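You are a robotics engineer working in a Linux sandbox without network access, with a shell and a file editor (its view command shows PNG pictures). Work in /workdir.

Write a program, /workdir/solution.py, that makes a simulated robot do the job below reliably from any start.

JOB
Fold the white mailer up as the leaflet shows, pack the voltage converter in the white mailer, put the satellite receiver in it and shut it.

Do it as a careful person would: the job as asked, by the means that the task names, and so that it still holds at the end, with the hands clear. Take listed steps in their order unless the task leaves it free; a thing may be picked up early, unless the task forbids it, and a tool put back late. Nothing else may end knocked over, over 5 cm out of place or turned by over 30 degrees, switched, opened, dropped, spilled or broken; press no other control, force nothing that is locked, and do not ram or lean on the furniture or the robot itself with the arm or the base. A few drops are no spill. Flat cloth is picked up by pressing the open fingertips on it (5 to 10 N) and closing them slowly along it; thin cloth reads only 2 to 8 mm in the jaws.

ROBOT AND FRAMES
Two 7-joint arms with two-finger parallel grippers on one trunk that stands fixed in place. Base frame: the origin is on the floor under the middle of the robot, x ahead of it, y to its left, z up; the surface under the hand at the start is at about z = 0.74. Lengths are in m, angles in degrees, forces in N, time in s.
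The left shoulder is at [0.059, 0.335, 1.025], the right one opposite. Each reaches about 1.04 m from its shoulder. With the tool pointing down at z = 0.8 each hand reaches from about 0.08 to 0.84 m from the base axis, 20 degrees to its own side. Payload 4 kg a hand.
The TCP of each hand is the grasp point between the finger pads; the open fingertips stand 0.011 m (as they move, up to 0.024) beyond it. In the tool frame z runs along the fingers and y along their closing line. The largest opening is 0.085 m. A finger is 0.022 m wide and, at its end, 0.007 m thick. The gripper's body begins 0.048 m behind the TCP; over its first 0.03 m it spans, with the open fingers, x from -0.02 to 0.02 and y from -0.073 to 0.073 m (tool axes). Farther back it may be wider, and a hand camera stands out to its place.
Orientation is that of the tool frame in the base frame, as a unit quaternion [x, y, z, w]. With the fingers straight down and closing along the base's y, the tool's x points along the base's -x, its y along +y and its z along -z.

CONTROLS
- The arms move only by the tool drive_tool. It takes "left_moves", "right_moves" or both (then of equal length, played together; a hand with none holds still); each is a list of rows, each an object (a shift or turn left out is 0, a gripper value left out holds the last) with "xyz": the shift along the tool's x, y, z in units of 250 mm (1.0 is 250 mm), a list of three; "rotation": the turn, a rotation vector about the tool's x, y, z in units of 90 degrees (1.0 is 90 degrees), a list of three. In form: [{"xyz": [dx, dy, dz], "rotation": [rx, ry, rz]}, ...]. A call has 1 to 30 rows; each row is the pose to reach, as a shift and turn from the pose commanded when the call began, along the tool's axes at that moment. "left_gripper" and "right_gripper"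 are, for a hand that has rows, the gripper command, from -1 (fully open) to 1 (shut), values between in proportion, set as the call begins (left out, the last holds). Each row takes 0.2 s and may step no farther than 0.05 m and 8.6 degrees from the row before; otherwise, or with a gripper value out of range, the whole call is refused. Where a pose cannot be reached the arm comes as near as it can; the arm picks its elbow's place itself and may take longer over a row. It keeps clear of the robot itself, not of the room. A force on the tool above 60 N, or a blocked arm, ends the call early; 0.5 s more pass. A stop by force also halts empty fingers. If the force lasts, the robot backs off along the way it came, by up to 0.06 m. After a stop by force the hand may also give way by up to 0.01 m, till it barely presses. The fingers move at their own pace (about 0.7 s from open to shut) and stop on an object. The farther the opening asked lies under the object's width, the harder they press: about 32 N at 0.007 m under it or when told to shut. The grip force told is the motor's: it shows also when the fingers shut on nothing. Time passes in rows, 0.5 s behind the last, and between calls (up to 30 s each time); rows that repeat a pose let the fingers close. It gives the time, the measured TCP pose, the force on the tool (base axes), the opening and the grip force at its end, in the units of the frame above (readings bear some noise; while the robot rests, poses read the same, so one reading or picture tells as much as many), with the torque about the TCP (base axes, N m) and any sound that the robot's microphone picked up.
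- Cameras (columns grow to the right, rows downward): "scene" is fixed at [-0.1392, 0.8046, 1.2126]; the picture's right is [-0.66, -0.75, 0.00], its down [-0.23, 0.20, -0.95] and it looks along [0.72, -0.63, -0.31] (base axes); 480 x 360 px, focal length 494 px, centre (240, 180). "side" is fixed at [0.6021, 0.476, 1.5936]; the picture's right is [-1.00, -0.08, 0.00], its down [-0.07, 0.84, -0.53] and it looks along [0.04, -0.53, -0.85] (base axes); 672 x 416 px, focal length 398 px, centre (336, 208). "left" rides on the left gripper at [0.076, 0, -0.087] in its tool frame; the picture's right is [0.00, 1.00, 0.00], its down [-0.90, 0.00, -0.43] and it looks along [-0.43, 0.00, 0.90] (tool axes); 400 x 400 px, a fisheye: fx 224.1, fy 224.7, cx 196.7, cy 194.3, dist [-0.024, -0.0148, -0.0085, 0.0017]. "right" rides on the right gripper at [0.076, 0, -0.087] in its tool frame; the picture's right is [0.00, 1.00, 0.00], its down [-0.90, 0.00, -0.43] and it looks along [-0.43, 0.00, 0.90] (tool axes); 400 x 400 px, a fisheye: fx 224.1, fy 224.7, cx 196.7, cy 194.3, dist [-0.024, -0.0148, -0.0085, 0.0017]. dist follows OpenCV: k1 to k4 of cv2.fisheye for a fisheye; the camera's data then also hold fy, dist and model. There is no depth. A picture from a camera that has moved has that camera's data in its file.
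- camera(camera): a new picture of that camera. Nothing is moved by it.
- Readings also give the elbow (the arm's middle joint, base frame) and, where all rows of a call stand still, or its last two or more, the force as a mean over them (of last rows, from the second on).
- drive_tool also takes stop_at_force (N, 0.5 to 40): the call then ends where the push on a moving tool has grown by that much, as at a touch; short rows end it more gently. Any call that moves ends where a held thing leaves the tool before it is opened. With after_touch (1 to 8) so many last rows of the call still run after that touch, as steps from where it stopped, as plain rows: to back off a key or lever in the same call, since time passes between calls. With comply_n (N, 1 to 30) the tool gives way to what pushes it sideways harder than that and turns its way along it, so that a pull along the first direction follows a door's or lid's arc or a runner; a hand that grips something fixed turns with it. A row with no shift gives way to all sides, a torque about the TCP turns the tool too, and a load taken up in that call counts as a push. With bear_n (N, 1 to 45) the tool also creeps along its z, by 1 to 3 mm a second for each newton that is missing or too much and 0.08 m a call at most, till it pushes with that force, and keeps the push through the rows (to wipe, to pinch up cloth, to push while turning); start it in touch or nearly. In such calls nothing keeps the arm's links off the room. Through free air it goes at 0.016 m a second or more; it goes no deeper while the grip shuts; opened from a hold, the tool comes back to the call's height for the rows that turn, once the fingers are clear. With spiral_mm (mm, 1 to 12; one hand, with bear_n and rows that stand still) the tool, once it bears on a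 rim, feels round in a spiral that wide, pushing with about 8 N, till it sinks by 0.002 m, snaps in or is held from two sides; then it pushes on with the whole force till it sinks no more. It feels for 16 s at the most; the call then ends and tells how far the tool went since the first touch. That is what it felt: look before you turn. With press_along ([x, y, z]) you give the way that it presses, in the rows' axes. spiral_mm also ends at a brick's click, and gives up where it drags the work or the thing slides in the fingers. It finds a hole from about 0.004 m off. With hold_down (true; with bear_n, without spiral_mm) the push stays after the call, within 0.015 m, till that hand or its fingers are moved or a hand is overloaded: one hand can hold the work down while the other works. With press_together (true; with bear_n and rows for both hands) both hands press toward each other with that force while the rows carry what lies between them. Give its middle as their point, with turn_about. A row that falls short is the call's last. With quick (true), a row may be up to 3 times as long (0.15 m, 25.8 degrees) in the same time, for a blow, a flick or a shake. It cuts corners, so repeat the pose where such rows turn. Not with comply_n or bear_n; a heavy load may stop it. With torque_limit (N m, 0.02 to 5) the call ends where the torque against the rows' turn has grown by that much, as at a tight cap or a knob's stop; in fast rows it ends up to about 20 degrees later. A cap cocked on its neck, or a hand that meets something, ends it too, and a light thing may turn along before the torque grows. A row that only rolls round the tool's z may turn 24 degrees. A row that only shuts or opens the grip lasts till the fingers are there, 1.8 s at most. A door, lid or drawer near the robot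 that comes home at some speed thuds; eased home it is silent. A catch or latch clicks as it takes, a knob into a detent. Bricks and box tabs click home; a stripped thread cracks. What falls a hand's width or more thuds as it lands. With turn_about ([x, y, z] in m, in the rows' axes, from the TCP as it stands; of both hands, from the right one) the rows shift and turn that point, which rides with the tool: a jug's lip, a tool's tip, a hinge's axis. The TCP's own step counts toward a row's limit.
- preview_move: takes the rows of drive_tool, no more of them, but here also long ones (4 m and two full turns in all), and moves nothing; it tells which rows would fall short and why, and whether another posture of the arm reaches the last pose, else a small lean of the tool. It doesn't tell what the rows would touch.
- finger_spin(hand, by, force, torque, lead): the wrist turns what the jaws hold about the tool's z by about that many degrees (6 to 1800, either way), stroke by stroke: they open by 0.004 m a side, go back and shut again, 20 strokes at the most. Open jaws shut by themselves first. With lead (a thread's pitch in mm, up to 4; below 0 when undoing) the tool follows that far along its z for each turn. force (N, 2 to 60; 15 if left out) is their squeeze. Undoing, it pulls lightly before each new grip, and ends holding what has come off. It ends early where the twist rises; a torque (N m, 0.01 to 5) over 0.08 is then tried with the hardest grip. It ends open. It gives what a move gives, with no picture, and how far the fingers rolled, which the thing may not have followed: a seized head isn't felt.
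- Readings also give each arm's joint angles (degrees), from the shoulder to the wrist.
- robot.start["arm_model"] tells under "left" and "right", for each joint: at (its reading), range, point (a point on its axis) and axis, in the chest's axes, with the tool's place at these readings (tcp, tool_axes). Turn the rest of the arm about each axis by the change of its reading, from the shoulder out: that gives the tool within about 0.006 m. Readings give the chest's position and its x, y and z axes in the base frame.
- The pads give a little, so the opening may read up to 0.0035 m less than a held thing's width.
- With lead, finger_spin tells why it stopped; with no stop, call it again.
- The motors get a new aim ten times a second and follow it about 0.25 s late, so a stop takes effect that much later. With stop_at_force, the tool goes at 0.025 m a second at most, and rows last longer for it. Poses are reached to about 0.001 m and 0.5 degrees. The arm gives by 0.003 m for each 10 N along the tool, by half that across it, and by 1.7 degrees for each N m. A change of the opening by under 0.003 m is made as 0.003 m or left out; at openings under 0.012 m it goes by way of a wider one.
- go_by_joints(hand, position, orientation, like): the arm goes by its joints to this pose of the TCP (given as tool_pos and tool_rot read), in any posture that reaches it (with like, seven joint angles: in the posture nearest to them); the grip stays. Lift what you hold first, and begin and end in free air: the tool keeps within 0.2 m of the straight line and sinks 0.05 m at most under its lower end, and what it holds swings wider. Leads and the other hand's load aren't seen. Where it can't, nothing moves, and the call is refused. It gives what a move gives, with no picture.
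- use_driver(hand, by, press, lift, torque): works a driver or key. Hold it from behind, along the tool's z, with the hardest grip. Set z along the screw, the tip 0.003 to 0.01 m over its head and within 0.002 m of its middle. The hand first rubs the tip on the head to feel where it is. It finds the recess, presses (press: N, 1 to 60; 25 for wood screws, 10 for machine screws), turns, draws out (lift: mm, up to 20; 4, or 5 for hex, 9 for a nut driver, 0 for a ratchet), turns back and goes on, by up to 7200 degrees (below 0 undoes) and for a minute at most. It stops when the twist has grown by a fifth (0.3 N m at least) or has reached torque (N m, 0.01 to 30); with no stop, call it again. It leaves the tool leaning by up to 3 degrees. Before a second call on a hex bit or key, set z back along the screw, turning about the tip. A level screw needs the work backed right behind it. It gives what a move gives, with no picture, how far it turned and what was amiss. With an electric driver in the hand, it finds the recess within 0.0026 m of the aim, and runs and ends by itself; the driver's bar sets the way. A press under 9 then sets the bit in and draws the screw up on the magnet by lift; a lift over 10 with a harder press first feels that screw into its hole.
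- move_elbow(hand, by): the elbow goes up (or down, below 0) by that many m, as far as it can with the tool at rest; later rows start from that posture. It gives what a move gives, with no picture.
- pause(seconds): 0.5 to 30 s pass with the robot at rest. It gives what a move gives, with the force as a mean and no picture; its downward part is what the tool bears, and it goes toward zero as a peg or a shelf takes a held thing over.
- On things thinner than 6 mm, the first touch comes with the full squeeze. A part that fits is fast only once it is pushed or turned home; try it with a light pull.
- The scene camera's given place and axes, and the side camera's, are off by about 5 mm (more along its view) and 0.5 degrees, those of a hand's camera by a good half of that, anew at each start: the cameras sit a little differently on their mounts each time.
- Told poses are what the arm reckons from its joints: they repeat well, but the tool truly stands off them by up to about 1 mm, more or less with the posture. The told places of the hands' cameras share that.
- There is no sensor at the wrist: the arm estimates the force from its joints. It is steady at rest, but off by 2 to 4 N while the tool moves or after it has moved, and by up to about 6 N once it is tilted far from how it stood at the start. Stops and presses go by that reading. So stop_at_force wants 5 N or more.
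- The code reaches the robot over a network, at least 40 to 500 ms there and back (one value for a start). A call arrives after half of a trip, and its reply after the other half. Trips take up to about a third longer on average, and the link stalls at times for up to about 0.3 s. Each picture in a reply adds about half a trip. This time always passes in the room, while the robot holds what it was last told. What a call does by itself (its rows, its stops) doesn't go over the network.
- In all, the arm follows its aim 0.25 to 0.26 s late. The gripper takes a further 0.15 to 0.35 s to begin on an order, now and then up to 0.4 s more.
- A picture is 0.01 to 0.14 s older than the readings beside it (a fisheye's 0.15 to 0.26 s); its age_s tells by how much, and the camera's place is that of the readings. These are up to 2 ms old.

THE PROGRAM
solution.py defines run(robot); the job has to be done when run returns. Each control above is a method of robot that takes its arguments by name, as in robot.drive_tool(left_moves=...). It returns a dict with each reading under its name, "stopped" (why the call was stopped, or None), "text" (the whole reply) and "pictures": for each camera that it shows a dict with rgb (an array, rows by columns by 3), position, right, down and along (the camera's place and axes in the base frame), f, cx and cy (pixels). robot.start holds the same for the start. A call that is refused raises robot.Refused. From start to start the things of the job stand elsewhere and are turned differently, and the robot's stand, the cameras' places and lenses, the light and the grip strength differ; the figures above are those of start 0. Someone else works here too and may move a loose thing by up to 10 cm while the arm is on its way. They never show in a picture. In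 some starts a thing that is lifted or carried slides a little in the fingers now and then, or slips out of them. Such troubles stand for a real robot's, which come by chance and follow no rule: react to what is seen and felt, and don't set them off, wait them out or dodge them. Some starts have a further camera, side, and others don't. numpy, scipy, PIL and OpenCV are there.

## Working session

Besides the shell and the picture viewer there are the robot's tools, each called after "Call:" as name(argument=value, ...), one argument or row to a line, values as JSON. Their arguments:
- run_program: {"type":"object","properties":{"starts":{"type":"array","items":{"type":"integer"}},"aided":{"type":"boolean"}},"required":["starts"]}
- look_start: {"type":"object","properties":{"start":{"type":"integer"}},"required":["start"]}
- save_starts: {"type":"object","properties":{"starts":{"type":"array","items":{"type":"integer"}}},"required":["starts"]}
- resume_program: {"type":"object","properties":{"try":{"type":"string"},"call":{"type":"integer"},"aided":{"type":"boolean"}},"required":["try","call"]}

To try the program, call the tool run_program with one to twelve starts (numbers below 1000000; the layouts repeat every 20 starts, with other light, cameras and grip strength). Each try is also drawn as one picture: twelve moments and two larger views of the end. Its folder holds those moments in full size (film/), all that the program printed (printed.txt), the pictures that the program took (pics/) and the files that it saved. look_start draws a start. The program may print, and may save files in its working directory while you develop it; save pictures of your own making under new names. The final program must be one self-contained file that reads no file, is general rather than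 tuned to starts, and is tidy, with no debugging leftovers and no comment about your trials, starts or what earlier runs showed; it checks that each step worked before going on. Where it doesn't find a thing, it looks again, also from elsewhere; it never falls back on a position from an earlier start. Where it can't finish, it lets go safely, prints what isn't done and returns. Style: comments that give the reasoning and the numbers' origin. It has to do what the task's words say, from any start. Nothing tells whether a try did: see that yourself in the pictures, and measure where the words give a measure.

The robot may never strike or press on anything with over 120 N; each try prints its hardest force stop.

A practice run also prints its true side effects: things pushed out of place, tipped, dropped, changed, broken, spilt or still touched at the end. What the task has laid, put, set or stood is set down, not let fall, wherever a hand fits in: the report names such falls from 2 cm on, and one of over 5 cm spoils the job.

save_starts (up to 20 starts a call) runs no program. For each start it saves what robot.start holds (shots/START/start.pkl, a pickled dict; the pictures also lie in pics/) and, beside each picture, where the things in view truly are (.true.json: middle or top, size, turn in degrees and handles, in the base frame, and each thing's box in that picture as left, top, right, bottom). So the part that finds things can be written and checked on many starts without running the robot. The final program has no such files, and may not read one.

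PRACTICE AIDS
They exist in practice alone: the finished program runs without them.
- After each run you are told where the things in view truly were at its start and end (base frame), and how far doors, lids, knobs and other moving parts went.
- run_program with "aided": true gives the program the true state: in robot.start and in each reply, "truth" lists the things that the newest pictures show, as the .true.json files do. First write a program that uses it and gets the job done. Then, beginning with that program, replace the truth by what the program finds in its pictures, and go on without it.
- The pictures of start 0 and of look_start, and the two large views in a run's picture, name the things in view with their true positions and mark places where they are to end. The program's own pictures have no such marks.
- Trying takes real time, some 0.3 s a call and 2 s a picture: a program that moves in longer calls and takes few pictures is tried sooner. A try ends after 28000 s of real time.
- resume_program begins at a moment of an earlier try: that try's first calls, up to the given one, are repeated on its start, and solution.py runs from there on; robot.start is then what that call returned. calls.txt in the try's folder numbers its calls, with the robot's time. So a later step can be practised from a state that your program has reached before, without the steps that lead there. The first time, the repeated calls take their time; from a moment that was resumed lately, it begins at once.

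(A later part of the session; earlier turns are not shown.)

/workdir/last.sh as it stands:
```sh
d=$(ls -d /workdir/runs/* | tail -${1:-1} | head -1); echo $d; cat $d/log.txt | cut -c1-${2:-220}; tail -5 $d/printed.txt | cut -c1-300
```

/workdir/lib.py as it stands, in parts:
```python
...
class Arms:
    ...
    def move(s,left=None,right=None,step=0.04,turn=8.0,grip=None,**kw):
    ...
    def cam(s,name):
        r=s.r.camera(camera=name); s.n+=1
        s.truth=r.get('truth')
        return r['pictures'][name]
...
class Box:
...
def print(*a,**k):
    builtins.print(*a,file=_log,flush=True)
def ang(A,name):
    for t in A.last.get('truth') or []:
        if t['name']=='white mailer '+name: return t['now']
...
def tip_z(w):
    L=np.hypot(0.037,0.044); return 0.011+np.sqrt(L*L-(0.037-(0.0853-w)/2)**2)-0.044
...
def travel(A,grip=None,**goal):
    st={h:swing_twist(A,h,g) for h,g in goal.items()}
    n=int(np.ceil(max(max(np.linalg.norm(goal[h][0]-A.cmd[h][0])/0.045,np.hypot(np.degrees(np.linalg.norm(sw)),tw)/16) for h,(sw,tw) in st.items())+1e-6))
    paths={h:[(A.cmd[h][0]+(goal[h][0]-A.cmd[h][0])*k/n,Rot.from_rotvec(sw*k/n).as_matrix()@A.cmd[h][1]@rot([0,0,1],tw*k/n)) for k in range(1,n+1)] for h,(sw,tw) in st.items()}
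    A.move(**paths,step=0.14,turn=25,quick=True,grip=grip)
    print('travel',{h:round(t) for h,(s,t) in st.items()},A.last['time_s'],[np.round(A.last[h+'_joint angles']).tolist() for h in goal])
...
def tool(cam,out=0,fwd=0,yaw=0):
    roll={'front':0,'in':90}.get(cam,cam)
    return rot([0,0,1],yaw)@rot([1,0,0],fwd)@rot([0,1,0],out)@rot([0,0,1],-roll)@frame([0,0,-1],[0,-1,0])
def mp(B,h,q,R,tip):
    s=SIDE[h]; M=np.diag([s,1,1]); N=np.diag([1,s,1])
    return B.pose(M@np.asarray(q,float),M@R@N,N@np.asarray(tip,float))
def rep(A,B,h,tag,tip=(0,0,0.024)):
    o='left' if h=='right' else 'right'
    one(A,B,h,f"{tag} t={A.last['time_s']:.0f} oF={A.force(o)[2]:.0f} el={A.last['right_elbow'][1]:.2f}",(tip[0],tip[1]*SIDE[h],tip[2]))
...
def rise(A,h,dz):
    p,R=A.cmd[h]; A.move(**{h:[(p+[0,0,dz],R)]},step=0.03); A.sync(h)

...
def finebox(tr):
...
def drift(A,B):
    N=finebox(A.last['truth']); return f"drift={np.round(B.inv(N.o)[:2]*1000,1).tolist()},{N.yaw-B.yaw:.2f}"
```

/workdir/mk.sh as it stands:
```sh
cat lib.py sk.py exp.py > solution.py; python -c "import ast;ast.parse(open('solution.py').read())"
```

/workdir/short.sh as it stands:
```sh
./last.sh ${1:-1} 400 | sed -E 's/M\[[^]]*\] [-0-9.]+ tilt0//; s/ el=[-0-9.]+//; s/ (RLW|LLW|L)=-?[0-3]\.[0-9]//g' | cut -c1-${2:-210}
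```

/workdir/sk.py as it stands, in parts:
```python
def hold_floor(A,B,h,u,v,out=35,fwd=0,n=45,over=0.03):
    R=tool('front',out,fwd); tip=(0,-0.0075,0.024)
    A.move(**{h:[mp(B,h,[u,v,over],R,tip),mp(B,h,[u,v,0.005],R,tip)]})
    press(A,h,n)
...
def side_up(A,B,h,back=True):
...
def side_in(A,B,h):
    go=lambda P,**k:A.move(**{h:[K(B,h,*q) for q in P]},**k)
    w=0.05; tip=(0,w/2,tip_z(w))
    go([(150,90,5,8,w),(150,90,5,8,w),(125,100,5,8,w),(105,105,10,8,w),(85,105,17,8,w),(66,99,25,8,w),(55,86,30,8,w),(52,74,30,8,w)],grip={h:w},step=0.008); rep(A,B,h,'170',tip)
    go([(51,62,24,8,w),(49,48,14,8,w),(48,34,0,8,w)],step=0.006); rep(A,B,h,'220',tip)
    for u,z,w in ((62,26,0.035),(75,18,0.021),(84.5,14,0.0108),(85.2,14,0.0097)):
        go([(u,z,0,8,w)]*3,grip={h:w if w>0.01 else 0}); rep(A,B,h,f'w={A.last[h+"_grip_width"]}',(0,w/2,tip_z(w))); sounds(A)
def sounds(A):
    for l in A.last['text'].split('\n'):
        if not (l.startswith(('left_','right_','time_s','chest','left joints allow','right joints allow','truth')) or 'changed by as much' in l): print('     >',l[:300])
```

View /workdir/v/a.png

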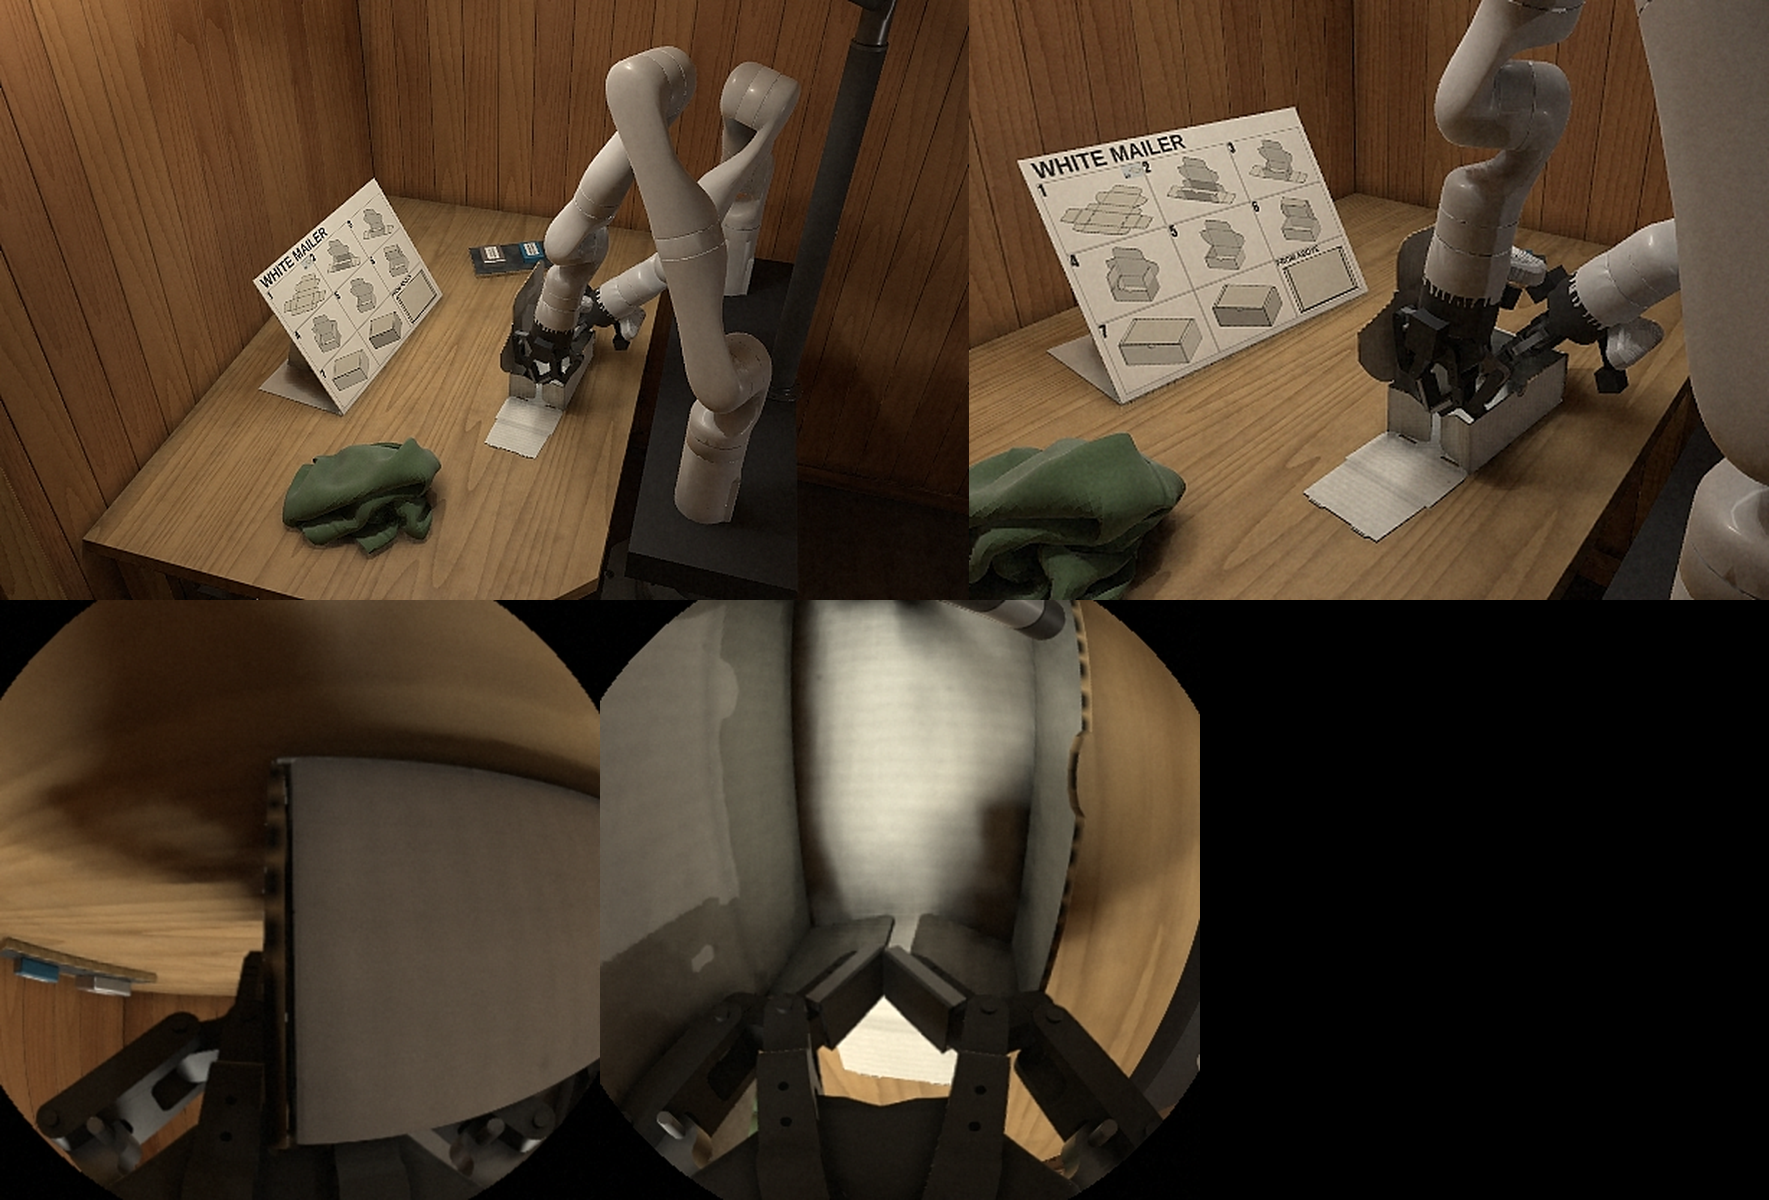

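```bash
cd /workdir && cat > exp.py <<'E'
def run(robot):
    A=Arms(robot); B=Box(0.3690,0.0885,-97.1)
    h='right'; tip=(0,0,0.024)
    print(drift(A,B))
    T=lambda v,z,f,u=90,o=0:mp(B,h,[u/1000,v/1000,z/1000],tool('front',o,f),tip)
    go=lambda P,**k:A.move(**{h:[T(*q) for q in P]},**k)
    go([(0,20,8),(10,24,20),(25,30,35),(32,32,45)],grip={h:0.016},step=0.008,turn=4); rep(A,B,h,'lean',tip); sounds(A)
    print([k for k in A.last if k!='truth']); print(A.last['text'][:3000])
    go([(38,28,45)]*3,grip={h:0.0105}); rep(A,B,h,f'w={A.last[h+"_grip_width"]}',tip); sounds(A)
    go([(38,10,45)],step=0.003); rep(A,B,h,f'z10',tip); sounds(A)
    go([(38,10,45)]*4,grip={h:0}); rep(A,B,h,f'w={A.last[h+"_grip_width"]}',tip); sounds(A)
    go([(38,4,45)],step=0.003); rep(A,B,h,f'z4',tip); sounds(A)
    go([(38,4,45,94)],step=0.003); rep(A,B,h,f'out',tip); sounds(A)
    go([(38,4,45,86)],step=0.003); rep(A,B,h,f'in',tip); sounds(A)
    go([(38,4,45,90)]*4,grip={h:0.013}); rep(A,B,h,f'w={A.last[h+"_grip_width"]}',tip); sounds(A)
    go([(34,20,45),(34,20,45),(34,20,45),(25,40,40),(10,80,30)],grip={h:0.03},step=0.01); rep(A,B,h,'off',tip); sounds(A)
    for t in A.last['truth']:
        if 'right' in t['name'] and 'wall' in t['name']: print(t)
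    A.cam('left')
    print(drift(A,B))
E
./mk.sh
```

```text
(no output)
```

Call:
resume_program(
  try="035_start4",
  call=78,
  aided=true,
)

```text
start 4: the program ran to its end; ended at 202 s after 10 calls; force stops 0; side effects: pm box front is still touched; pm box left front ear is still touched; pm box left dust is still touched; pm box left back ear is still touched; picture: runs/045_start4/film.png
truly, at the start (base frame, m): white mailer middle [0.368, 0.089, 0.741], turned -97.0 degrees; voltage converter middle [0.596, -0.269, 0.761], turned 116.0 degrees; white mailer inside top [0.372, 0.088, 0.743], turned -97.0 degrees; satellite receiver middle [0.512, -0.311, 0.761], turned 116.0 degrees; small work board middle [0.554, -0.29, 0.746], turned 116.0 degrees; white mailer back wall middle [0.452, 0.078, 0.741], turned to -0.0 degrees (shut 90.0, open 0.0); white mailer lid middle [0.534, 0.068, 0.741], turned to -0.0 degrees (shut 90.0, open 0.0); white mailer left back ear middle [0.464, 0.192, 0.741], turned to 0.0 degrees (shut 90.0, open 0.0); white mailer right back ear middle [0.437, -0.034, 0.741], turned to 0.0 degrees (shut 90.0, open 0.0); white mailer left lid wing middle [0.547, 0.172, 0.741], turned to 0.0 degrees (shut 90.0, open 0.0); white mailer right lid wing middle [0.522, -0.035, 0.741], turned to 0.0 degrees (shut 90.0, open 0.0); white mailer left outer wall middle [0.383, 0.212, 0.741], turned to -0.0 degrees (shut 90.0, open 0.0); white mailer right outer wall middle [0.353, -0.034, 0.741], turned to -0.0 degrees (shut 90.0, open 0.0); white mailer tuck flap middle [0.613, 0.059, 0.741], turned to -0.0 degrees (shut 90.0, open 0.0); white mailer front wall middle [0.285, 0.099, 0.741], turned to 0.0 degrees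 (shut 90.0, open 0.0); white mailer left wall top middle [0.387, 0.246, 0.741], turned to 0.0 degrees (shut 90.0, open 0.0)
truly, at the end (base frame, m): white mailer middle [0.369, 0.089, 0.741], turned -97.0 degrees; voltage converter middle [0.596, -0.269, 0.761], turned 116.0 degrees; white mailer inside top [0.373, 0.089, 0.743], turned -97.0 degrees; satellite receiver middle [0.512, -0.311, 0.761], turned 116.0 degrees; white mailer right wall top middle [0.358, 0.0, 0.804], turned to 69.8 degrees (shut 90.0, open 0.0); white mailer left front ear middle [0.348, 0.175, 0.77], turned to 108.6 degrees (shut 90.0, open 0.0); white mailer left back ear middle [0.409, 0.168, 0.77], turned to 105.7 degrees (shut 90.0, open 0.0); white mailer right lid wing middle [0.409, -0.021, 0.855], turned to -1.4 degrees (shut 90.0, open 0.0); white mailer right inner wall middle [0.358, 0.003, 0.775], turned to 109.1 degrees (shut 90.0, open 0.0); white mailer right outer wall middle [0.358, -0.004, 0.772], turned to 89.8 degrees (shut 90.0, open 0.0); white mailer right front ear middle [0.329, 0.003, 0.77], turned to 89.5 degrees (shut 90.0, open 0.0); white mailer left outer wall middle [0.384, 0.212, 0.742], turned to 0.0 degrees (shut 90.0, open 0.0); white mailer left lid wing middle [0.434, 0.186, 0.855], turned to -0.6 degrees (shut 90.0, open 0.0); white mailer front wall middle [0.316, 0.096, 0.772], turned to 91.4 degrees (shut 90.0, open 0.0); white mailer back wall middle [0.422, 0.083, 0.772], turned to 91.4 degrees (shut 90.0, open 0.0); white mailer left wall top middle [0.388, 0.246, 0.742], turned to -0.5 degrees (shut 90.0, open 0.0)
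truly, parts that move: white mailer back wall turns from 90 (shut) to 0 (open) degrees: -0 at the start, -0 to 91.4 on the way, 91.4 at the end; white mailer lid turns from 90 (shut) to 0 (open) degrees: -0 at the start, -1.9 to -0 on the way, -1.9 at the end; white mailer left back ear turns from 90 (shut) to 0 (open) degrees: 0 at the start, 0 to 105.7 on the way, 105.7 at the end; white mailer right back ear turns from 90 (shut) to 0 (open) degrees: 0 at the start, 0 to 0 on the way, 0 at the end; white mailer left lid wing turns from 90 (shut) to 0 (open) degrees: 0 at the start, -0.6 to 0 on the way, -0.6 at the end; white mailer right lid wing turns from 90 (shut) to 0 (open) degrees: 0 at the start, -1.4 to 0 on the way, -1.4 at the end; white mailer left outer wall turns from 90 (shut) to 0 (open) degrees: -0 at the start, -0 to -0 on the way, 0 at the end; white mailer right outer wall turns from 90 (shut) to 0 (open) degrees: -0 at the start, -0 to 90.1 on the way, 89.8 at the end
```

```bash
cd /workdir && ./short.sh 1 400
```

```text
/workdir/runs/045_start4
drift=[-0.8, -0.5],0.03
[1] lean t=190 oF=40 tip=[90.5, 31.7, 29.7] F=[-2.1, -5.0, 2.0]  RIW=108.7 ROW=89.8 RWT=67.3 LFE=108.4 LBE=105.5 FW=91.4 BW=91.4
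['stopped', 'text', 'time_s', 'left_tool_pos', 'left_tool_rot', 'left_ft_force', 'left_still pressing with', 'left_ft_torque', 'left_grip_width', 'left_grasp_force', 'left_joint angles', 'left_elbow', 'right_tool_pos', 'right_tool_rot', 'right_ft_force', 'right_ft_torque', 'right_grip_width', 'right_grasp_force', 'right_joint angles', 'right_elbow', "right joints allow a turn about the tool's z of
time_s: 189.6
left_tool_pos: [0.377, 0.1628, 0.7996]
left_tool_rot: [-0.658, 0.748, -0.068, 0.056]
left_ft_force: [-0.4, 0.0, 40.4]
left_still pressing with: 40
left_ft_torque: [0.35, 0.6, -0.27]
left_grip_width: 0.0415
left_grasp_force: 8.4
left_joint angles: [30.9, 27.6, 0.2, 131.3, 17.0, 12.1, 50.3]
left_elbow: [0.2301, 0.2341, 1.3981]
right_tool_pos: [0.3725, -0.0032, 0.7867]
right_tool_rot: [0.055, 0.923, -0.022, 0.381]
right_ft_force: [-4.7, 2.7, 2.0]
right_ft_torque: [0.02, -0.5, 0.1]
right_grip_width: 0.0163
right_grasp_force: 0.8
right_joint angles: [88.0, 47.6, 18.6, 122.8, 82.3, 31.1, 17.9]
right_elbow: [0.076, -0.019, 1.3069]
right joints allow a turn about the tool's z of: [60.0, -160.0]
chest position: [-0.0005, 0.0001, 1.0249]
chest axes: [[1.0, 0.0, 0.0005], [0.0, 1.0, 0.0001], [-0.0005, -0.0001, 1.0]]
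[2] w=0.0108 t=191 oF=40 tip=[90.5, 37.0, 24.8] F=[-3.5, -5.2, 0.7]  RIW=112.3 ROW=90.1 RWT=67.7 LFE=108.4 LBE=105.5 FW=91.4 BW=91.4
[3] z10 t=193 oF=40 tip=[89.4, 36.7, 20.4] F=[-0.7, -9.7, 33.1]  RIW=110.3 ROW=90.0 RWT=69.0 LFE=108.5 LBE=105.6 FW=91.4 BW=91.4
[4] w=0.0096 t=194 oF=38 tip=[89.1, 36.9, 20.4] F=[1.4, -10.3, 33.7]  RIW=110.0 ROW=89.9 RWT=70.1 LFE=108.5 LBE=105.6 FW=91.4 BW=91.4
[5] z4 t=196 oF=40 tip=[89.1, 37.0, 20.4] F=[1.2, -10.9, 47.9]  RIW=109.7 ROW=89.9 RWT=70.4 LFE=108.5 LBE=105.6 FW=91.4 BW=91.4
[6] out t=196 oF=41 tip=[89.2, 37.0, 20.2] F=[-4.9, -7.3, 47.0]  RIW=109.5 ROW=89.9 RWT=70.6 LFE=108.5 LBE=105.6 FW=91.4 BW=91.4
[7] in t=198 oF=41 tip=[89.1, 36.9, 20.1] F=[7.7, -10.3, 48.5]  RIW=109.2 ROW=89.9 RWT=70.9 LFE=108.5 LBE=105.6 FW=91.4 BW=91.4
[8] w=0.0132 t=199 oF=39 tip=[89.4, 36.5, 19.6] F=[2.6, -10.3, 45.2]  RIW=107.6 ROW=89.7 RWT=71.4 LFE=108.5 LBE=105.6 FW=91.4 BW=91.4
[9] off t=202 oF=40 tip=[91.1, 10.2, 77.9] F=[1.3, -3.0, 0.5]  RWT=69.9 LFE=108.6 LBE=105.6 RIW=109.1 ROW=89.8 FW=91.4 BW=91.4
{'name': 'white mailer right wall top', 'centre': [0.358, 0.0, 0.804], 'moves': 'turns', 'axis': [-0.99, 0.12, 0.0], 'pivot': [0.358, -0.004, 0.803], 'now': 69.9, 'shut_open': [90.0, 0.0]}
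{'name': 'white mailer right inner wall', 'centre': [0.358, 0.003, 0.775], 'handles': [[0.358, 0.004, 0.753]], 'moves': 'turns', 'axis': [-0.99, 0.12, 0.0], 'pivot': [0.358, 0.003, 0.805], 'now': 109.1, 'shut_open': [90.0, 0.0]}
{'name': 'white mailer right outer wall', 'centre': [0.358, -0.004, 0.772], 'moves': 'turns', 'axis': [-0.99, 0.12, 0.0], 'pivot': [0.358, -0.003, 0.741], 'now': 89.8, 'shut_open': [90.0, 0.0]}
drift=[-0.9, -0.2],0.17
```

```bash
cd /workdir && python - <<'E'
s=open('sk.py').read()
s=s[:s.index('def sounds(A):')]+'''def sounds(A):
    std=('tool_pos','tool_rot','ft_force','ft_torque','grip_width','grasp_force','joint angles','elbow','joints allow','chest','time_s','still pressing')
    for l in A.last['text'].split('\\n'):
        if not any(k in l.split(':')[0] for k in std) and not l.startswith('truth'): print('     >',l[:300])
'''
open('sk.py','w').write(s)
E
cat > exp.py <<'E'
def run(robot):
    A=Arms(robot); B=Box(0.3690,0.0885,-97.1)
    h='right'; tip=(0,0,0.024)
    T=lambda v,z,f,u=90,o=0:mp(B,h,[u/1000,v/1000,z/1000],tool('front',o,f),tip)
    go=lambda P,**k:A.move(**{h:[T(*q) for q in P]},**k)
    go([(0,20,8),(10,24,20),(25,30,35),(32,32,45)],grip={h:0.016},step=0.008,turn=4); rep(A,B,h,'lean',tip); sounds(A)
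    go([(38,28,45)]*3,grip={h:0.0105}); rep(A,B,h,f'w={A.last[h+"_grip_width"]}',tip); sounds(A)
    go([(38,10,45)],step=0.003); rep(A,B,h,f'z10',tip); sounds(A)
    rise(A,'left',0.05); rise(A,'left',0.02); rep(A,B,h,'released',tip); sounds(A)
    go([(38,4,45)],step=0.003); rep(A,B,h,f'z4',tip); sounds(A)
    go([(34,20,45),(34,20,45),(34,20,45),(25,40,40),(10,80,30)],grip={h:0.03},step=0.01); rep(A,B,h,'off',tip); sounds(A)
    go([(0,80,10)]*3,grip={h:0}); rep(A,B,h,'over',tip); sounds(A)
    for z in (64,60,56,52):
        go([(0,z,10)],step=0.003); rep(A,B,h,f'z{z}',tip); sounds(A)
    go([(0,80,10)]); rep(A,B,h,'over',tip); sounds(A)
    A.cam('left')
    print(drift(A,B))
E
./mk.sh
```

```text
(no output)
```

Call:
resume_program(
  try="035_start4",
  call=78,
  aided=true,
)

```text
start 4: the program ran to its end; ended at 208 s after 14 calls; force stops 0; side effects: pm box right side is still touched; pm box right inner is still touched; picture: runs/046_start4/film.png
truly, at the start (base frame, m): white mailer middle [0.368, 0.089, 0.741], turned -97.0 degrees; voltage converter middle [0.596, -0.269, 0.761], turned 116.0 degrees; white mailer inside top [0.372, 0.088, 0.743], turned -97.0 degrees; satellite receiver middle [0.512, -0.311, 0.761], turned 116.0 degrees; small work board middle [0.554, -0.29, 0.746], turned 116.0 degrees; white mailer back wall middle [0.452, 0.078, 0.741], turned to -0.0 degrees (shut 90.0, open 0.0); white mailer lid middle [0.534, 0.068, 0.741], turned to -0.0 degrees (shut 90.0, open 0.0); white mailer left back ear middle [0.464, 0.192, 0.741], turned to 0.0 degrees (shut 90.0, open 0.0); white mailer right back ear middle [0.437, -0.034, 0.741], turned to 0.0 degrees (shut 90.0, open 0.0); white mailer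 left lid wing middle [0.547, 0.172, 0.741], turned to 0.0 degrees (shut 90.0, open 0.0); white mailer right lid wing middle [0.522, -0.035, 0.741], turned to 0.0 degrees (shut 90.0, open 0.0); white mailer left outer wall middle [0.383, 0.212, 0.741], turned to -0.0 degrees (shut 90.0, open 0.0); white mailer right outer wall middle [0.353, -0.034, 0.741], turned to -0.0 degrees (shut 90.0, open 0.0); white mailer tuck flap middle [0.613, 0.059, 0.741], turned to -0.0 degrees (shut 90.0, open 0.0); white mailer front wall middle [0.285, 0.099, 0.741], turned to 0.0 degrees (shut 90.0, open 0.0); white mailer left wall top middle [0.387, 0.246, 0.741], turned to 0.0 degrees (shut 90.0, open 0.0)
truly, at the end (base frame, m): white mailer middle [0.324, 0.095, 0.798], turned -97.0 degrees; voltage converter middle [0.596, -0.269, 0.761], turned 116.0 degrees; white mailer inside top [0.328, 0.095, 0.798], turned -97.0 degrees; satellite receiver middle [0.512, -0.311, 0.761], turned 116.0 degrees; white mailer right back ear middle [0.355, 0.001, 0.822], turned to 89.9 degrees (shut 90.0, open 0.0); white mailer right wall top middle [0.327, 0.005, 0.859], turned to 59.4 degrees (shut 90.0, open 0.0); white mailer right inner wall middle [0.321, 0.008, 0.832], turned to 120.2 degrees (shut 90.0, open 0.0); white mailer left back ear middle [0.377, 0.181, 0.822], turned to 85.9 degrees (shut 90.0, open 0.0); white mailer right outer wall middle [0.319, 0.002, 0.828], turned to 90.4 degrees (shut 90.0, open 0.0); white mailer right front ear middle [0.286, 0.01, 0.838], turned to 89.9 degrees (shut 90.0, open 0.0); white mailer left front ear middle [0.308, 0.19, 0.837], turned to 86.3 degrees (shut 90.0, open 0.0); white mailer left lid wing middle [0.433, 0.187, 0.891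], turned to -0.6 degrees (shut 90.0, open 0.0); white mailer right lid wing middle [0.408, -0.02, 0.892], turned to -1.4 degrees (shut 90.0, open 0.0); white mailer left outer wall middle [0.339, 0.218, 0.798], turned to 0.5 degrees (shut 90.0, open 0.0); white mailer back wall middle [0.388, 0.088, 0.815], turned to 80.3 degrees (shut 90.0, open 0.0); white mailer lid middle [0.42, 0.084, 0.891], turned to -0.9 degrees (shut 90.0, open 0.0)
truly, parts that move: white mailer back wall turns from 90 (shut) to 0 (open) degrees: -0 at the start, -0 to 91.4 on the way, 80.3 at the end; white mailer lid turns from 90 (shut) to 0 (open) degrees: -0 at the start, -1.9 to -0 on the way, -0.9 at the end; white mailer left back ear turns from 90 (shut) to 0 (open) degrees: 0 at the start, 0 to 105.6 on the way, 85.9 at the end; white mailer right back ear turns from 90 (shut) to 0 (open) degrees: 0 at the start, 0 to 89.9 on the way, 89.9 at the end; white mailer left lid wing turns from 90 (shut) to 0 (open) degrees: 0 at the start, -0.6 to 0 on the way, -0.6 at the end; white mailer right lid wing turns from 90 (shut) to 0 (open) degrees: 0 at the start, -1.4 to 0 on the way, -1.4 at the end; white mailer left outer wall turns from 90 (shut) to 0 (open) degrees: -0 at the start, -0 to 2 on the way, 0.5 at the end; white mailer right outer wall turns from 90 (shut) to 0 (open) degrees: -0 at the start, -0 to 90.5 on the way, 90.4 at the end
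```

```bash
cd /workdir && ./short.sh 1 400
```

```text
/workdir/runs/046_start4
[1] lean t=190 oF=40 tip=[90.5, 31.7, 29.7] F=[-2.1, -5.0, 2.0]  RIW=108.7 ROW=89.8 RWT=67.3 LFE=108.4 LBE=105.5 FW=91.4 BW=91.4
[2] w=0.0108 t=191 oF=40 tip=[90.5, 37.0, 24.8] F=[-3.4, -5.2, 0.7]  RIW=112.3 ROW=90.1 RWT=67.7 LFE=108.4 LBE=105.5 FW=91.4 BW=91.4
     > left_mean force: [-0.27, 0.07, 40.26]
     > right_mean force: [-4.76, 4.09, 0.71]
[3] z10 t=193 oF=40 tip=[89.4, 36.8, 20.4] F=[-0.0, -9.5, 33.0]  RIW=110.3 ROW=90.0 RWT=69.0 LFE=108.5 LBE=105.6 FW=91.4 BW=91.4
   STOPPED: stopped in row 2 (left hand): the held thing left the tool; the commanded pose is now the measured one
[5] released t=195 oF=0 tip=[91.0, 37.5, 20.9] F=[1.6, -3.1, 2.4]  RIW=109.3 ROW=89.9 RWT=68.9 LFE=86.6 LBE=86.2 BW=91.3 FW=91.3
[6] z4 t=197 oF=0 tip=[90.6, 38.2, 20.7] F=[8.9, -8.2, 44.9]  RIW=108.6 ROW=90.5 RWT=69.4 LFE=86.6 LBE=86.2 BW=81.9 FW=81.9
[7] off t=200 oF=-0 tip=[88.1, 8.5, 79.7] F=[0.3, -2.0, -2.1] M[0.344, 0.079, 0.776] -102.0 tilt10 RIW=92.4 RWT=58.0 ROW=88.4 LBE=86.0 LFE=86.4 BW=79.0 LOW=2.0 FW=79.0 LWT=0.6
[8] over t=202 oF=0 tip=[88.1, -1.1, 79.2] F=[-0.8, -2.4, 0.5] M[0.325, 0.095, 0.796] -97.0 tilt12 RWT=60.6 RIW=119.0 ROW=90.2 LBE=85.9 LFE=86.3 BW=79.3 LWT=0.7 FW=79.2
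     > left_mean force: [-0.99, -0.65, 0.1]
     > right_mean force: [-2.29, 1.25, 0.77]
[9] z64 t=204 oF=0 tip=[88.2, -0.9, 63.8] F=[-0.5, -2.9, -0.4] M[0.325, 0.095, 0.781] -97.0 tilt12 RWT=58.7 RIW=120.8 ROW=90.4 LBE=85.9 LFE=86.3 BW=79.8 LWT=0.7 FW=79.8
[10] z60 t=205 oF=0 tip=[88.5, -0.9, 60.0] F=[-0.7, -2.1, -0.1] M[0.325, 0.095, 0.778] -97.0 tilt12 RWT=59.0 RIW=120.5 ROW=90.4 LBE=85.9 LFE=86.3 BW=80.0 LWT=0.7 FW=79.9
[11] z56 t=206 oF=0 tip=[88.0, -1.0, 55.5] F=[-1.6, -2.0, 0.2] M[0.325, 0.095, 0.773] -97.0 tilt12 RWT=59.2 RIW=120.4 ROW=90.4 LBE=85.9 LFE=86.3 BW=80.1 LWT=0.7 FW=80.0
[12] z52 t=207 oF=0 tip=[88.5, -1.1, 51.4] F=[-1.8, -1.3, 0.3] M[0.325, 0.095, 0.769] -97.0 tilt12 RWT=59.3 RIW=120.3 ROW=90.4 LBE=85.9 LFE=86.3 BW=80.2 LWT=0.7 FW=80.1
[13] over t=208 oF=0 tip=[88.2, -1.8, 79.9] F=[-0.8, -0.6, 0.4] M[0.324, 0.096, 0.798] -97.0 tilt12 RWT=59.3 RIW=120.2 LBE=85.9 ROW=90.4 LFE=86.3 BW=80.2 LWT=0.7 FW=80.2
drift=[-1.5, -45.1],0.02
```

```bash
cd /workdir && tail -15 runs/046_start4/calls.txt | head -8; sed -i "s/'still pressing')/'still pressing','mean force')/" sk.py; cat > exp.py <<'E'
def run(robot):
    A=Arms(robot); B=Box(0.3690,0.0885,-97.1)
    print(drift(A,B))
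    h='right'; tip=(0,0,0.024)
    T=lambda v,z,f,u=90,o=0:mp(B,h,[u/1000,v/1000,z/1000],tool('front',o,f),tip)
    go=lambda P,**k:A.move(**{h:[T(*q) for q in P]},**k)
    go([(38,24,45)]*3,grip={h:0.016}); rep(A,B,h,f'w={A.last[h+"_grip_width"]}',tip); sounds(A)
    go([(38,24,45)]*3,grip={h:0.0103}); rep(A,B,h,f'w={A.last[h+"_grip_width"]}',tip); sounds(A)
    go([(38,11,45)],step=0.003); rep(A,B,h,f'z10',tip); sounds(A)
    g='left'; w=0.02
    def H(z,f=10,u=0.088): return mp(B,g,[u,0.001,z],tool('in',fwd=f),(0,0,tip_z(w)))
    A.move(left=[H(0.07)]*3,grip={g:w})
    for z in (0.05,0.047,0.045,0.043,0.041,0.039):
        A.move(left=[H(z)],step=0.004); rep(A,B,g,f'h{z}',(0,0,tip_z(w))); sounds(A)
    go([(38,5,45)],step=0.003); rep(A,B,h,f'z5',tip); sounds(A)
    go([(38,24,45)],step=0.005); rep(A,B,h,f'z24',tip); sounds(A)
    go([(38,24,45)]*3,grip={h:0.06}); rep(A,B,h,'open',tip); sounds(A)
    A.cam('left')
    print(drift(A,B))
E
./mk.sh
```

```text
78 184.0 s drive_tool
79 189.6 s drive_tool
80 190.8 s drive_tool
81 192.6 s drive_tool
82 194.1 s drive_tool
83 195.0 s drive_tool
84 196.8 s drive_tool
85 199.8 s drive_tool
```

Call:
resume_program(
  try="046_start4",
  call=84,
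  aided=true,
)

```text
start 4: the program ran to its end; ended at 214 s after 14 calls; force stops 1, the hardest at 66 N; side effects: pm box left back ear is still touched; pm box right roll is still touched; pm box right inner is still touched; pm box left front ear is still touched; picture: runs/047_start4/film.png
truly, at the start (base frame, m): white mailer middle [0.368, 0.089, 0.741], turned -97.0 degrees; voltage converter middle [0.596, -0.269, 0.761], turned 116.0 degrees; white mailer inside top [0.372, 0.088, 0.743], turned -97.0 degrees; satellite receiver middle [0.512, -0.311, 0.761], turned 116.0 degrees; small work board middle [0.554, -0.29, 0.746], turned 116.0 degrees; white mailer back wall middle [0.452, 0.078, 0.741], turned to -0.0 degrees (shut 90.0, open 0.0); white mailer lid middle [0.534, 0.068, 0.741], turned to -0.0 degrees (shut 90.0, open 0.0); white mailer left back ear middle [0.464, 0.192, 0.741], turned to 0.0 degrees (shut 90.0, open 0.0); white mailer right back ear middle [0.437, -0.034, 0.741], turned to 0.0 degrees (shut 90.0, open 0.0); white mailer left lid wing middle [0.547, 0.172, 0.741], turned to 0.0 degrees (shut 90.0, open 0.0); white mailer right lid wing middle [0.522, -0.035, 0.741], turned to 0.0 degrees (shut 90.0, open 0.0); white mailer left outer wall middle [0.383, 0.212, 0.741], turned to -0.0 degrees (shut 90.0, open 0.0); white mailer right outer wall middle [0.353, -0.034, 0.741], turned to -0.0 degrees (shut 90.0, open 0.0); white mailer tuck flap middle [0.613, 0.059, 0.741], turned to -0.0 degrees (shut 90.0, open 0.0); white mailer front wall middle [0.285, 0.099, 0.741], turned to 0.0 degrees (shut 90.0, open 0.0); white mailer left wall top middle [0.387, 0.246, 0.741], turned to 0.0 degrees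 (shut 90.0, open 0.0)
truly, at the end (base frame, m): white mailer middle [0.37, 0.087, 0.741], turned -98.0 degrees; voltage converter middle [0.596, -0.269, 0.761], turned 116.0 degrees; white mailer inside top [0.374, 0.087, 0.743], turned -98.0 degrees; satellite receiver middle [0.512, -0.311, 0.761], turned 116.0 degrees; white mailer right outer wall middle [0.357, -0.005, 0.772], turned to 90.4 degrees (shut 90.0, open 0.0); white mailer right inner wall middle [0.36, 0.017, 0.78], turned to 85.4 degrees (shut 90.0, open 0.0); white mailer right wall top middle [0.358, -0.002, 0.804], turned to 63.3 degrees (shut 90.0, open 0.0); white mailer left front ear middle [0.353, 0.181, 0.77], turned to 87.5 degrees (shut 90.0, open 0.0); white mailer left back ear middle [0.411, 0.174, 0.77], turned to 86.0 degrees (shut 90.0, open 0.0); white mailer right front ear middle [0.328, 0.002, 0.77], turned to 90.0 degrees (shut 90.0, open 0.0); white mailer left outer wall middle [0.387, 0.21, 0.742], turned to 0.4 degrees (shut 90.0, open 0.0); white mailer left lid wing middle [0.436, 0.184, 0.855], turned to -0.6 degrees (shut 90.0, open 0.0); white mailer right lid wing middle [0.408, -0.023, 0.855], turned to -1.4 degrees (shut 90.0, open 0.0); white mailer left wall top middle [0.391, 0.244, 0.742], turned to -0.3 degrees (shut 90.0, open 0.0); white mailer back wall middle [0.423, 0.08, 0.772], turned to 91.4 degrees (shut 90.0, open 0.0); white mailer front wall middle [0.317, 0.094, 0.772], turned to 91.4 degrees (shut 90.0, open 0.0)
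truly, parts that move: white mailer back wall turns from 90 (shut) to 0 (open) degrees: -0 at the start, -0 to 91.4 on the way, 91.4 at the end; white mailer lid turns from 90 (shut) to 0 (open) degrees: -0 at the start, -1.9 to -0 on the way, -1 at the end; white mailer left back ear turns from 90 (shut) to 0 (open) degrees: 0 at the start, 0 to 105.6 on the way, 86 at the end; white mailer right back ear turns from 90 (shut) to 0 (open) degrees: 0 at the start, 0 to 0 on the way, 0 at the end; white mailer left lid wing turns from 90 (shut) to 0 (open) degrees: 0 at the start, -0.6 to 0 on the way, -0.6 at the end; white mailer right lid wing turns from 90 (shut) to 0 (open) degrees: 0 at the start, -1.4 to 0 on the way, -1.4 at the end; white mailer left outer wall turns from 90 (shut) to 0 (open) degrees: -0 at the start, -0 to 0.4 on the way, 0.4 at the end; white mailer right outer wall turns from 90 (shut) to 0 (open) degrees: -0 at the start, -0 to 90.6 on the way, 90.4 at the end
```

```bash
cd /workdir && ./short.sh 1 400
```

```text
/workdir/runs/047_start4
drift=[1.5, 0.3],0.25
[1] w=0.0161 t=198 oF=0 tip=[91.0, 38.9, 21.8] F=[9.5, -6.6, 37.4]  RIW=108.7 ROW=90.6 RWT=69.2 LFE=86.6 LBE=86.2 BW=82.0 FW=82.0
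[2] w=0.0112 t=200 oF=0 tip=[90.6, 38.9, 21.8] F=[9.9, -5.4, 36.4]  RIW=109.1 ROW=90.5 RWT=68.8 LFE=86.6 LBE=86.2 BW=82.0 FW=82.0
   STOPPED: stopped in row 5 (right hand): the force on the tool passed its limit at 66 N (the readings are from after the stop); the commanded pose is now the measured one
[3] z10 t=201 oF=0 STOP tip=[90.6, 39.4, 21.2] F=[0.8, -3.6, 4.1]  RIW=109.6 ROW=89.9 RWT=69.3 LFE=86.5 LBE=86.1 BW=82.0 FW=82.0
     > stops so far: 1, the hardest at 66 N
     > stopped in row 5 (right hand): the force on the tool passed its limit at 66 N (the readings are from after the stop); the commanded pose is now the measured one
[5] h0.05 t=204 oF=6 tip=[-87.6, 2.5, 51.6] F=[0.1, 2.1, 4.0]  RIW=109.6 ROW=89.9 RWT=69.2 LFE=87.1 LBE=86.1 BW=82.0 FW=87.0
     > stops so far: 1, the hardest at 66 N
[6] h0.047 t=205 oF=6 tip=[-87.6, 2.8, 49.8] F=[0.0, 2.3, 7.1]  RIW=109.6 ROW=89.9 RWT=69.2 LFE=87.6 LBE=86.2 BW=82.1 FW=89.1
     > stops so far: 1, the hardest at 66 N
[7] h0.045 t=206 oF=6 tip=[-87.4, 2.2, 48.6] F=[0.4, 0.2, 10.8]  RIW=109.6 ROW=89.9 RWT=69.2 LFE=87.6 LBE=86.2 BW=83.5 FW=90.3
     > stops so far: 1, the hardest at 66 N
[8] h0.043 t=207 oF=5 tip=[-87.5, 2.3, 47.7] F=[0.3, -0.8, 13.1]  RIW=109.6 ROW=89.9 RWT=69.2 LFE=87.6 LBE=86.3 BW=85.0 FW=91.3
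     > stops so far: 1, the hardest at 66 N
[9] h0.041 t=208 oF=6 tip=[-87.3, 2.0, 45.6] F=[0.1, -0.2, 12.4]  RIW=109.6 ROW=89.9 RWT=69.2 LFE=87.8 LBE=86.5 BW=87.9 FW=91.3
     > stops so far: 1, the hardest at 66 N
[10] h0.039 t=208 oF=6 tip=[-87.0, 1.3, 43.1] F=[0.3, -0.4, 11.7]  RIW=109.6 ROW=89.9 RWT=69.2 LFE=87.8 LBE=86.6 BW=91.0 FW=91.3
     > stops so far: 1, the hardest at 66 N
[11] z5 t=210 oF=11 tip=[90.6, 39.7, 20.9] F=[5.1, -6.2, 42.8]  RIW=109.0 ROW=90.1 RWT=69.9 LFE=87.7 LBE=86.5 BW=91.3 FW=91.3
     > stops so far: 1, the hardest at 66 N
[12] z24 t=212 oF=12 tip=[91.2, 38.6, 23.3] F=[2.5, -1.3, 3.1]  RIW=109.7 ROW=90.1 RWT=69.0 LFE=87.5 LBE=86.1 BW=91.3 FW=91.3
     > stops so far: 1, the hardest at 66 N
[13] open t=214 oF=11 tip=[90.3, 37.9, 24.2] F=[1.0, -1.6, 1.3]  ROW=90.4 RIW=85.4 RWT=63.3 LFE=87.5 LBE=86.0 BW=91.4 FW=91.4
     > stops so far: 1, the hardest at 66 N
drift=[0.9, 0.8],-0.73
```

```bash
cd /workdir && cat > exp.py <<'E'
def run(robot):
    A=Arms(robot); B=Box(0.3690,0.0885,-97.1)
    g,h='left','right'
    A.move(right=[mp(B,h,[0.1,0,0.14],tool('front',10),(0,0,0.024))])
    travel(A,**{g:mp(B,g,[0.04,0,0.12],tool('front',10),(0,-0.0075,0.024))},grip={g:0})
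    hold_floor(A,B,g,0.04,0,10)
    side_up(A,B,h)
    rise(A,g,0.09)
    B=finebox(A.last['truth'])
    u=0.09
    def T(z,w,f=0,v=0): return mp(B,g,[u,v,z],tool('in',fwd=f),(0,0,tip_z(w)))
    w=0.085
    travel(A,**{g:T(0.09,w,v=0.002)},grip={g:w})
    A.move(left=[T(0.07,w,v=0.002),T(0.062,w,v=0.002),T(0.057,w,v=0.002)],step=0.01); rep(A,B,g,'touch',(0,0,tip_z(w)))
    w=0.06
    A.move(left=[T(0.057,w)]*3,grip={g:w}); rep(A,B,g,f'w={A.last[g+"_grip_width"]}',(0,0,tip_z(w)))
    w=0.04
    A.move(left=[T(0.055,w)]*3,grip={g:w}); rep(A,B,g,f'w={A.last[g+"_grip_width"]}',(0,0,tip_z(w)))
    w=0.02; z=0.05; v=0
    A.move(left=[T(z,w,5),T(z,w,10),T(z,w,10)],grip={g:w}); rep(A,B,g,f'w={A.last[g+"_grip_width"]}',(0,0,tip_z(w)))
    for k in range(5):
        f,b=ang(A,'front wall'),ang(A,'back wall')
        if f is None or b is None: A.cam('side'); break
        if abs(f-87)<1.3 and abs(b-87)<1.3: break
        z-=(87-(f+b)/2)*0.0004; v+=(f-b)*0.0003
        A.move(left=[T(z,w,10,v)]*2); rep(A,B,g,f'z={z:.4f} v={v:.4f}',(0,0,tip_z(w)))
    side_in(A,B,h)
    A.cam('left')
    print(drift(A,B))
E
./mk.sh
```

```text
(no output)
```

Call:
resume_program(
  try="032_start4",
  call=51,
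  aided=true,
)

```text
start 4: the program ran to its end; ended at 169 s after 20 calls; force stops 1, the hardest at 60 N; side effects: pm box is still touched; picture: runs/048_start4/film.png
truly, at the start (base frame, m): white mailer middle [0.368, 0.089, 0.741], turned -97.0 degrees; voltage converter middle [0.596, -0.269, 0.761], turned 116.0 degrees; white mailer inside top [0.372, 0.088, 0.743], turned -97.0 degrees; satellite receiver middle [0.512, -0.311, 0.761], turned 116.0 degrees; small work board middle [0.554, -0.29, 0.746], turned 116.0 degrees; white mailer back wall middle [0.452, 0.078, 0.741], turned to -0.0 degrees (shut 90.0, open 0.0); white mailer lid middle [0.534, 0.068, 0.741], turned to -0.0 degrees (shut 90.0, open 0.0); white mailer left back ear middle [0.464, 0.192, 0.741], turned to 0.0 degrees (shut 90.0, open 0.0); white mailer right back ear middle [0.437, -0.034, 0.741], turned to 0.0 degrees (shut 90.0, open 0.0); white mailer left lid wing middle [0.547, 0.172, 0.741], turned to 0.0 degrees (shut 90.0, open 0.0); white mailer right lid wing middle [0.522, -0.035, 0.741], turned to 0.0 degrees (shut 90.0, open 0.0); white mailer left outer wall middle [0.383, 0.212, 0.741], turned to -0.0 degrees (shut 90.0, open 0.0); white mailer right outer wall middle [0.353, -0.034, 0.741], turned to -0.0 degrees (shut 90.0, open 0.0); white mailer tuck flap middle [0.613, 0.059, 0.741], turned to -0.0 degrees (shut 90.0, open 0.0); white mailer front wall middle [0.285, 0.099, 0.741], turned to 0.0 degrees (shut 90.0, open 0.0); white mailer left wall top middle [0.387, 0.246, 0.741], turned to 0.0 degrees (shut 90.0, open 0.0)
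truly, at the end (base frame, m): white mailer middle [0.372, 0.104, 0.741], turned -97.0 degrees; voltage converter middle [0.596, -0.269, 0.761], turned 116.0 degrees; white mailer inside top [0.376, 0.103, 0.743], turned -97.0 degrees; satellite receiver middle [0.512, -0.311, 0.761], turned 116.0 degrees; white mailer right inner wall middle [0.348, -0.086, 0.743], turned to 0.6 degrees (shut 90.0, open 0.0); white mailer front wall middle [0.303, 0.113, 0.767], turned to 57.9 degrees (shut 90.0, open 0.0); white mailer back wall middle [0.444, 0.094, 0.766], turned to 52.8 degrees (shut 90.0, open 0.0); white mailer right wall top middle [0.352, -0.053, 0.742], turned to 0.5 degrees (shut 90.0, open 0.0); white mailer left front ear middle [0.335, 0.201, 0.779], turned to 86.4 degrees (shut 90.0, open 0.0); white mailer left back ear middle [0.436, 0.188, 0.779], turned to 86.0 degrees (shut 90.0, open 0.0); white mailer left outer wall middle [0.388, 0.227, 0.742], turned to 0.0 degrees (shut 90.0, open 0.0); white mailer right outer wall middle [0.356, -0.019, 0.742], turned to 0.3 degrees (shut 90.0, open 0.0); white mailer right front ear middle [0.311, 0.02, 0.779], turned to 88.3 degrees (shut 90.0, open 0.0); white mailer right back ear middle [0.413, 0.006, 0.779], turned to 86.0 degrees (shut 90.0, open 0.0); white mailer left wall top middle [0.392, 0.26, 0.742], turned to -0.5 degrees (shut 90.0, open 0.0); white mailer lid middle [0.493, 0.088, 0.832], turned to 0.7 degrees (shut 90.0, open 0.0)
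truly, parts that move: white mailer back wall turns from 90 (shut) to 0 (open) degrees: -0 at the start, -0 to 52.8 on the way, 52.8 at the end; white mailer lid turns from 90 (shut) to 0 (open) degrees: -0 at the start, -0 to 0.9 on the way, 0.7 at the end; white mailer left back ear turns from 90 (shut) to 0 (open) degrees: 0 at the start, 0 to 86.2 on the way, 86 at the end; white mailer right back ear turns from 90 (shut) to 0 (open) degrees: 0 at the start, 0 to 86.1 on the way, 86 at the end; white mailer left lid wing turns from 90 (shut) to 0 (open) degrees: 0 at the start, 0 to 0 on the way, 0 at the end; white mailer right lid wing turns from 90 (shut) to 0 (open) degrees: 0 at the start, 0 to 1.4 on the way, 1.4 at the end; white mailer left outer wall turns from 90 (shut) to 0 (open) degrees: -0 at the start, -0 to 0.1 on the way, 0 at the end; white mailer right outer wall turns from 90 (shut) to 0 (open) degrees: -0 at the start, -0 to 3.7 on the way, 0.3 at the end
```

```bash
cd /workdir && ./short.sh 1 400
```

```text
/workdir/runs/048_start4
travel {'left': 0} 134.7 [[-18.0, 34.0, -62.0, 116.0, 30.0, 44.0, 128.0]]
travel {'right': 0} 140.6 [[36.0, 31.0, 4.0, 127.0, -8.0, 22.0, 148.0]]
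   STOPPED: stopped in row 6 (right hand): the force on the tool passed its limit at 60 N (the readings are from after the stop); the commanded pose is now the measured one
[9] push lag=3.5 d=-4.6 t=145 oF=2 tip=[217.8, -0.4, -0.0] F=[8.6, -1.3, 9.0]  LFE=86.5 LBE=86.1 BW=52.7 FW=57.9 RFE=88.3 RBE=86.0
[10] rise16 lag=0.8 t=149 oF=3 tip=[211.6, -0.3, 14.6] F=[2.0, -0.8, 0.5]  RIW=2.7 RWT=3.0 FW=57.9 BW=52.7 LFE=86.4 LBE=86.0 ROW=3.7 RFE=88.3 RBE=86.0
[14] push lag=2.9 d=-15.0 t=155 oF=2 tip=[206.3, -1.1, -0.0] F=[4.9, -0.8, 6.7]  RIW=0.7 RWT=0.6 FW=57.9 BW=52.8 LFE=86.4 LBE=86.0 RFE=88.3 RBE=86.0
[15] rise16 lag=0.2 t=159 oF=3 tip=[211.0, -1.3, 15.2] F=[-2.2, -1.6, -0.2]  RIW=0.7 FW=57.9 BW=52.8 RWT=0.6 LFE=86.4 LBE=86.0 RFE=88.3 RBE=86.0
[19] push lag=2.6 d=-18.0 t=165 oF=4 tip=[202.8, -1.7, -0.0] F=[6.5, -1.1, 5.6]  RIW=0.6 FW=57.9 BW=52.8 LFE=86.4 LBE=86.0 RFE=88.3 RBE=86.0
[20] rise16 lag=0.1 t=169 oF=3 tip=[210.9, -1.3, 15.3] F=[-1.0, -0.7, 0.0]  RIW=0.6 FW=57.9 BW=52.8 LFE=86.4 LBE=86.0 RFE=88.3 RBE=86.0
```

```bash
cd /workdir && sed -n 51,62p runs/048_start4/calls.txt; ls runs/048_start4/film; cat runs/048_start4/printed.txt | head
```

```text
51 131.3 s drive_tool
52 132.7 s drive_tool
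53 134.7 s drive_tool
54 136.1 s drive_tool
55 138.4 s drive_tool
56 140.6 s drive_tool
57 142.2 s drive_tool
58 143.3 s drive_tool
59 144.3 s drive_tool
60 145.3 s drive_tool
61 148.8 s drive_tool
62 151.8 s drive_tool
00_129s.png
01_129s.png
02_136s.png
03_136s.png
04_144s.png
05_144s.png
06_153s.png
07_153s.png
08_162s.png
09_162s.png
10_169s.png
11_169s.png
```

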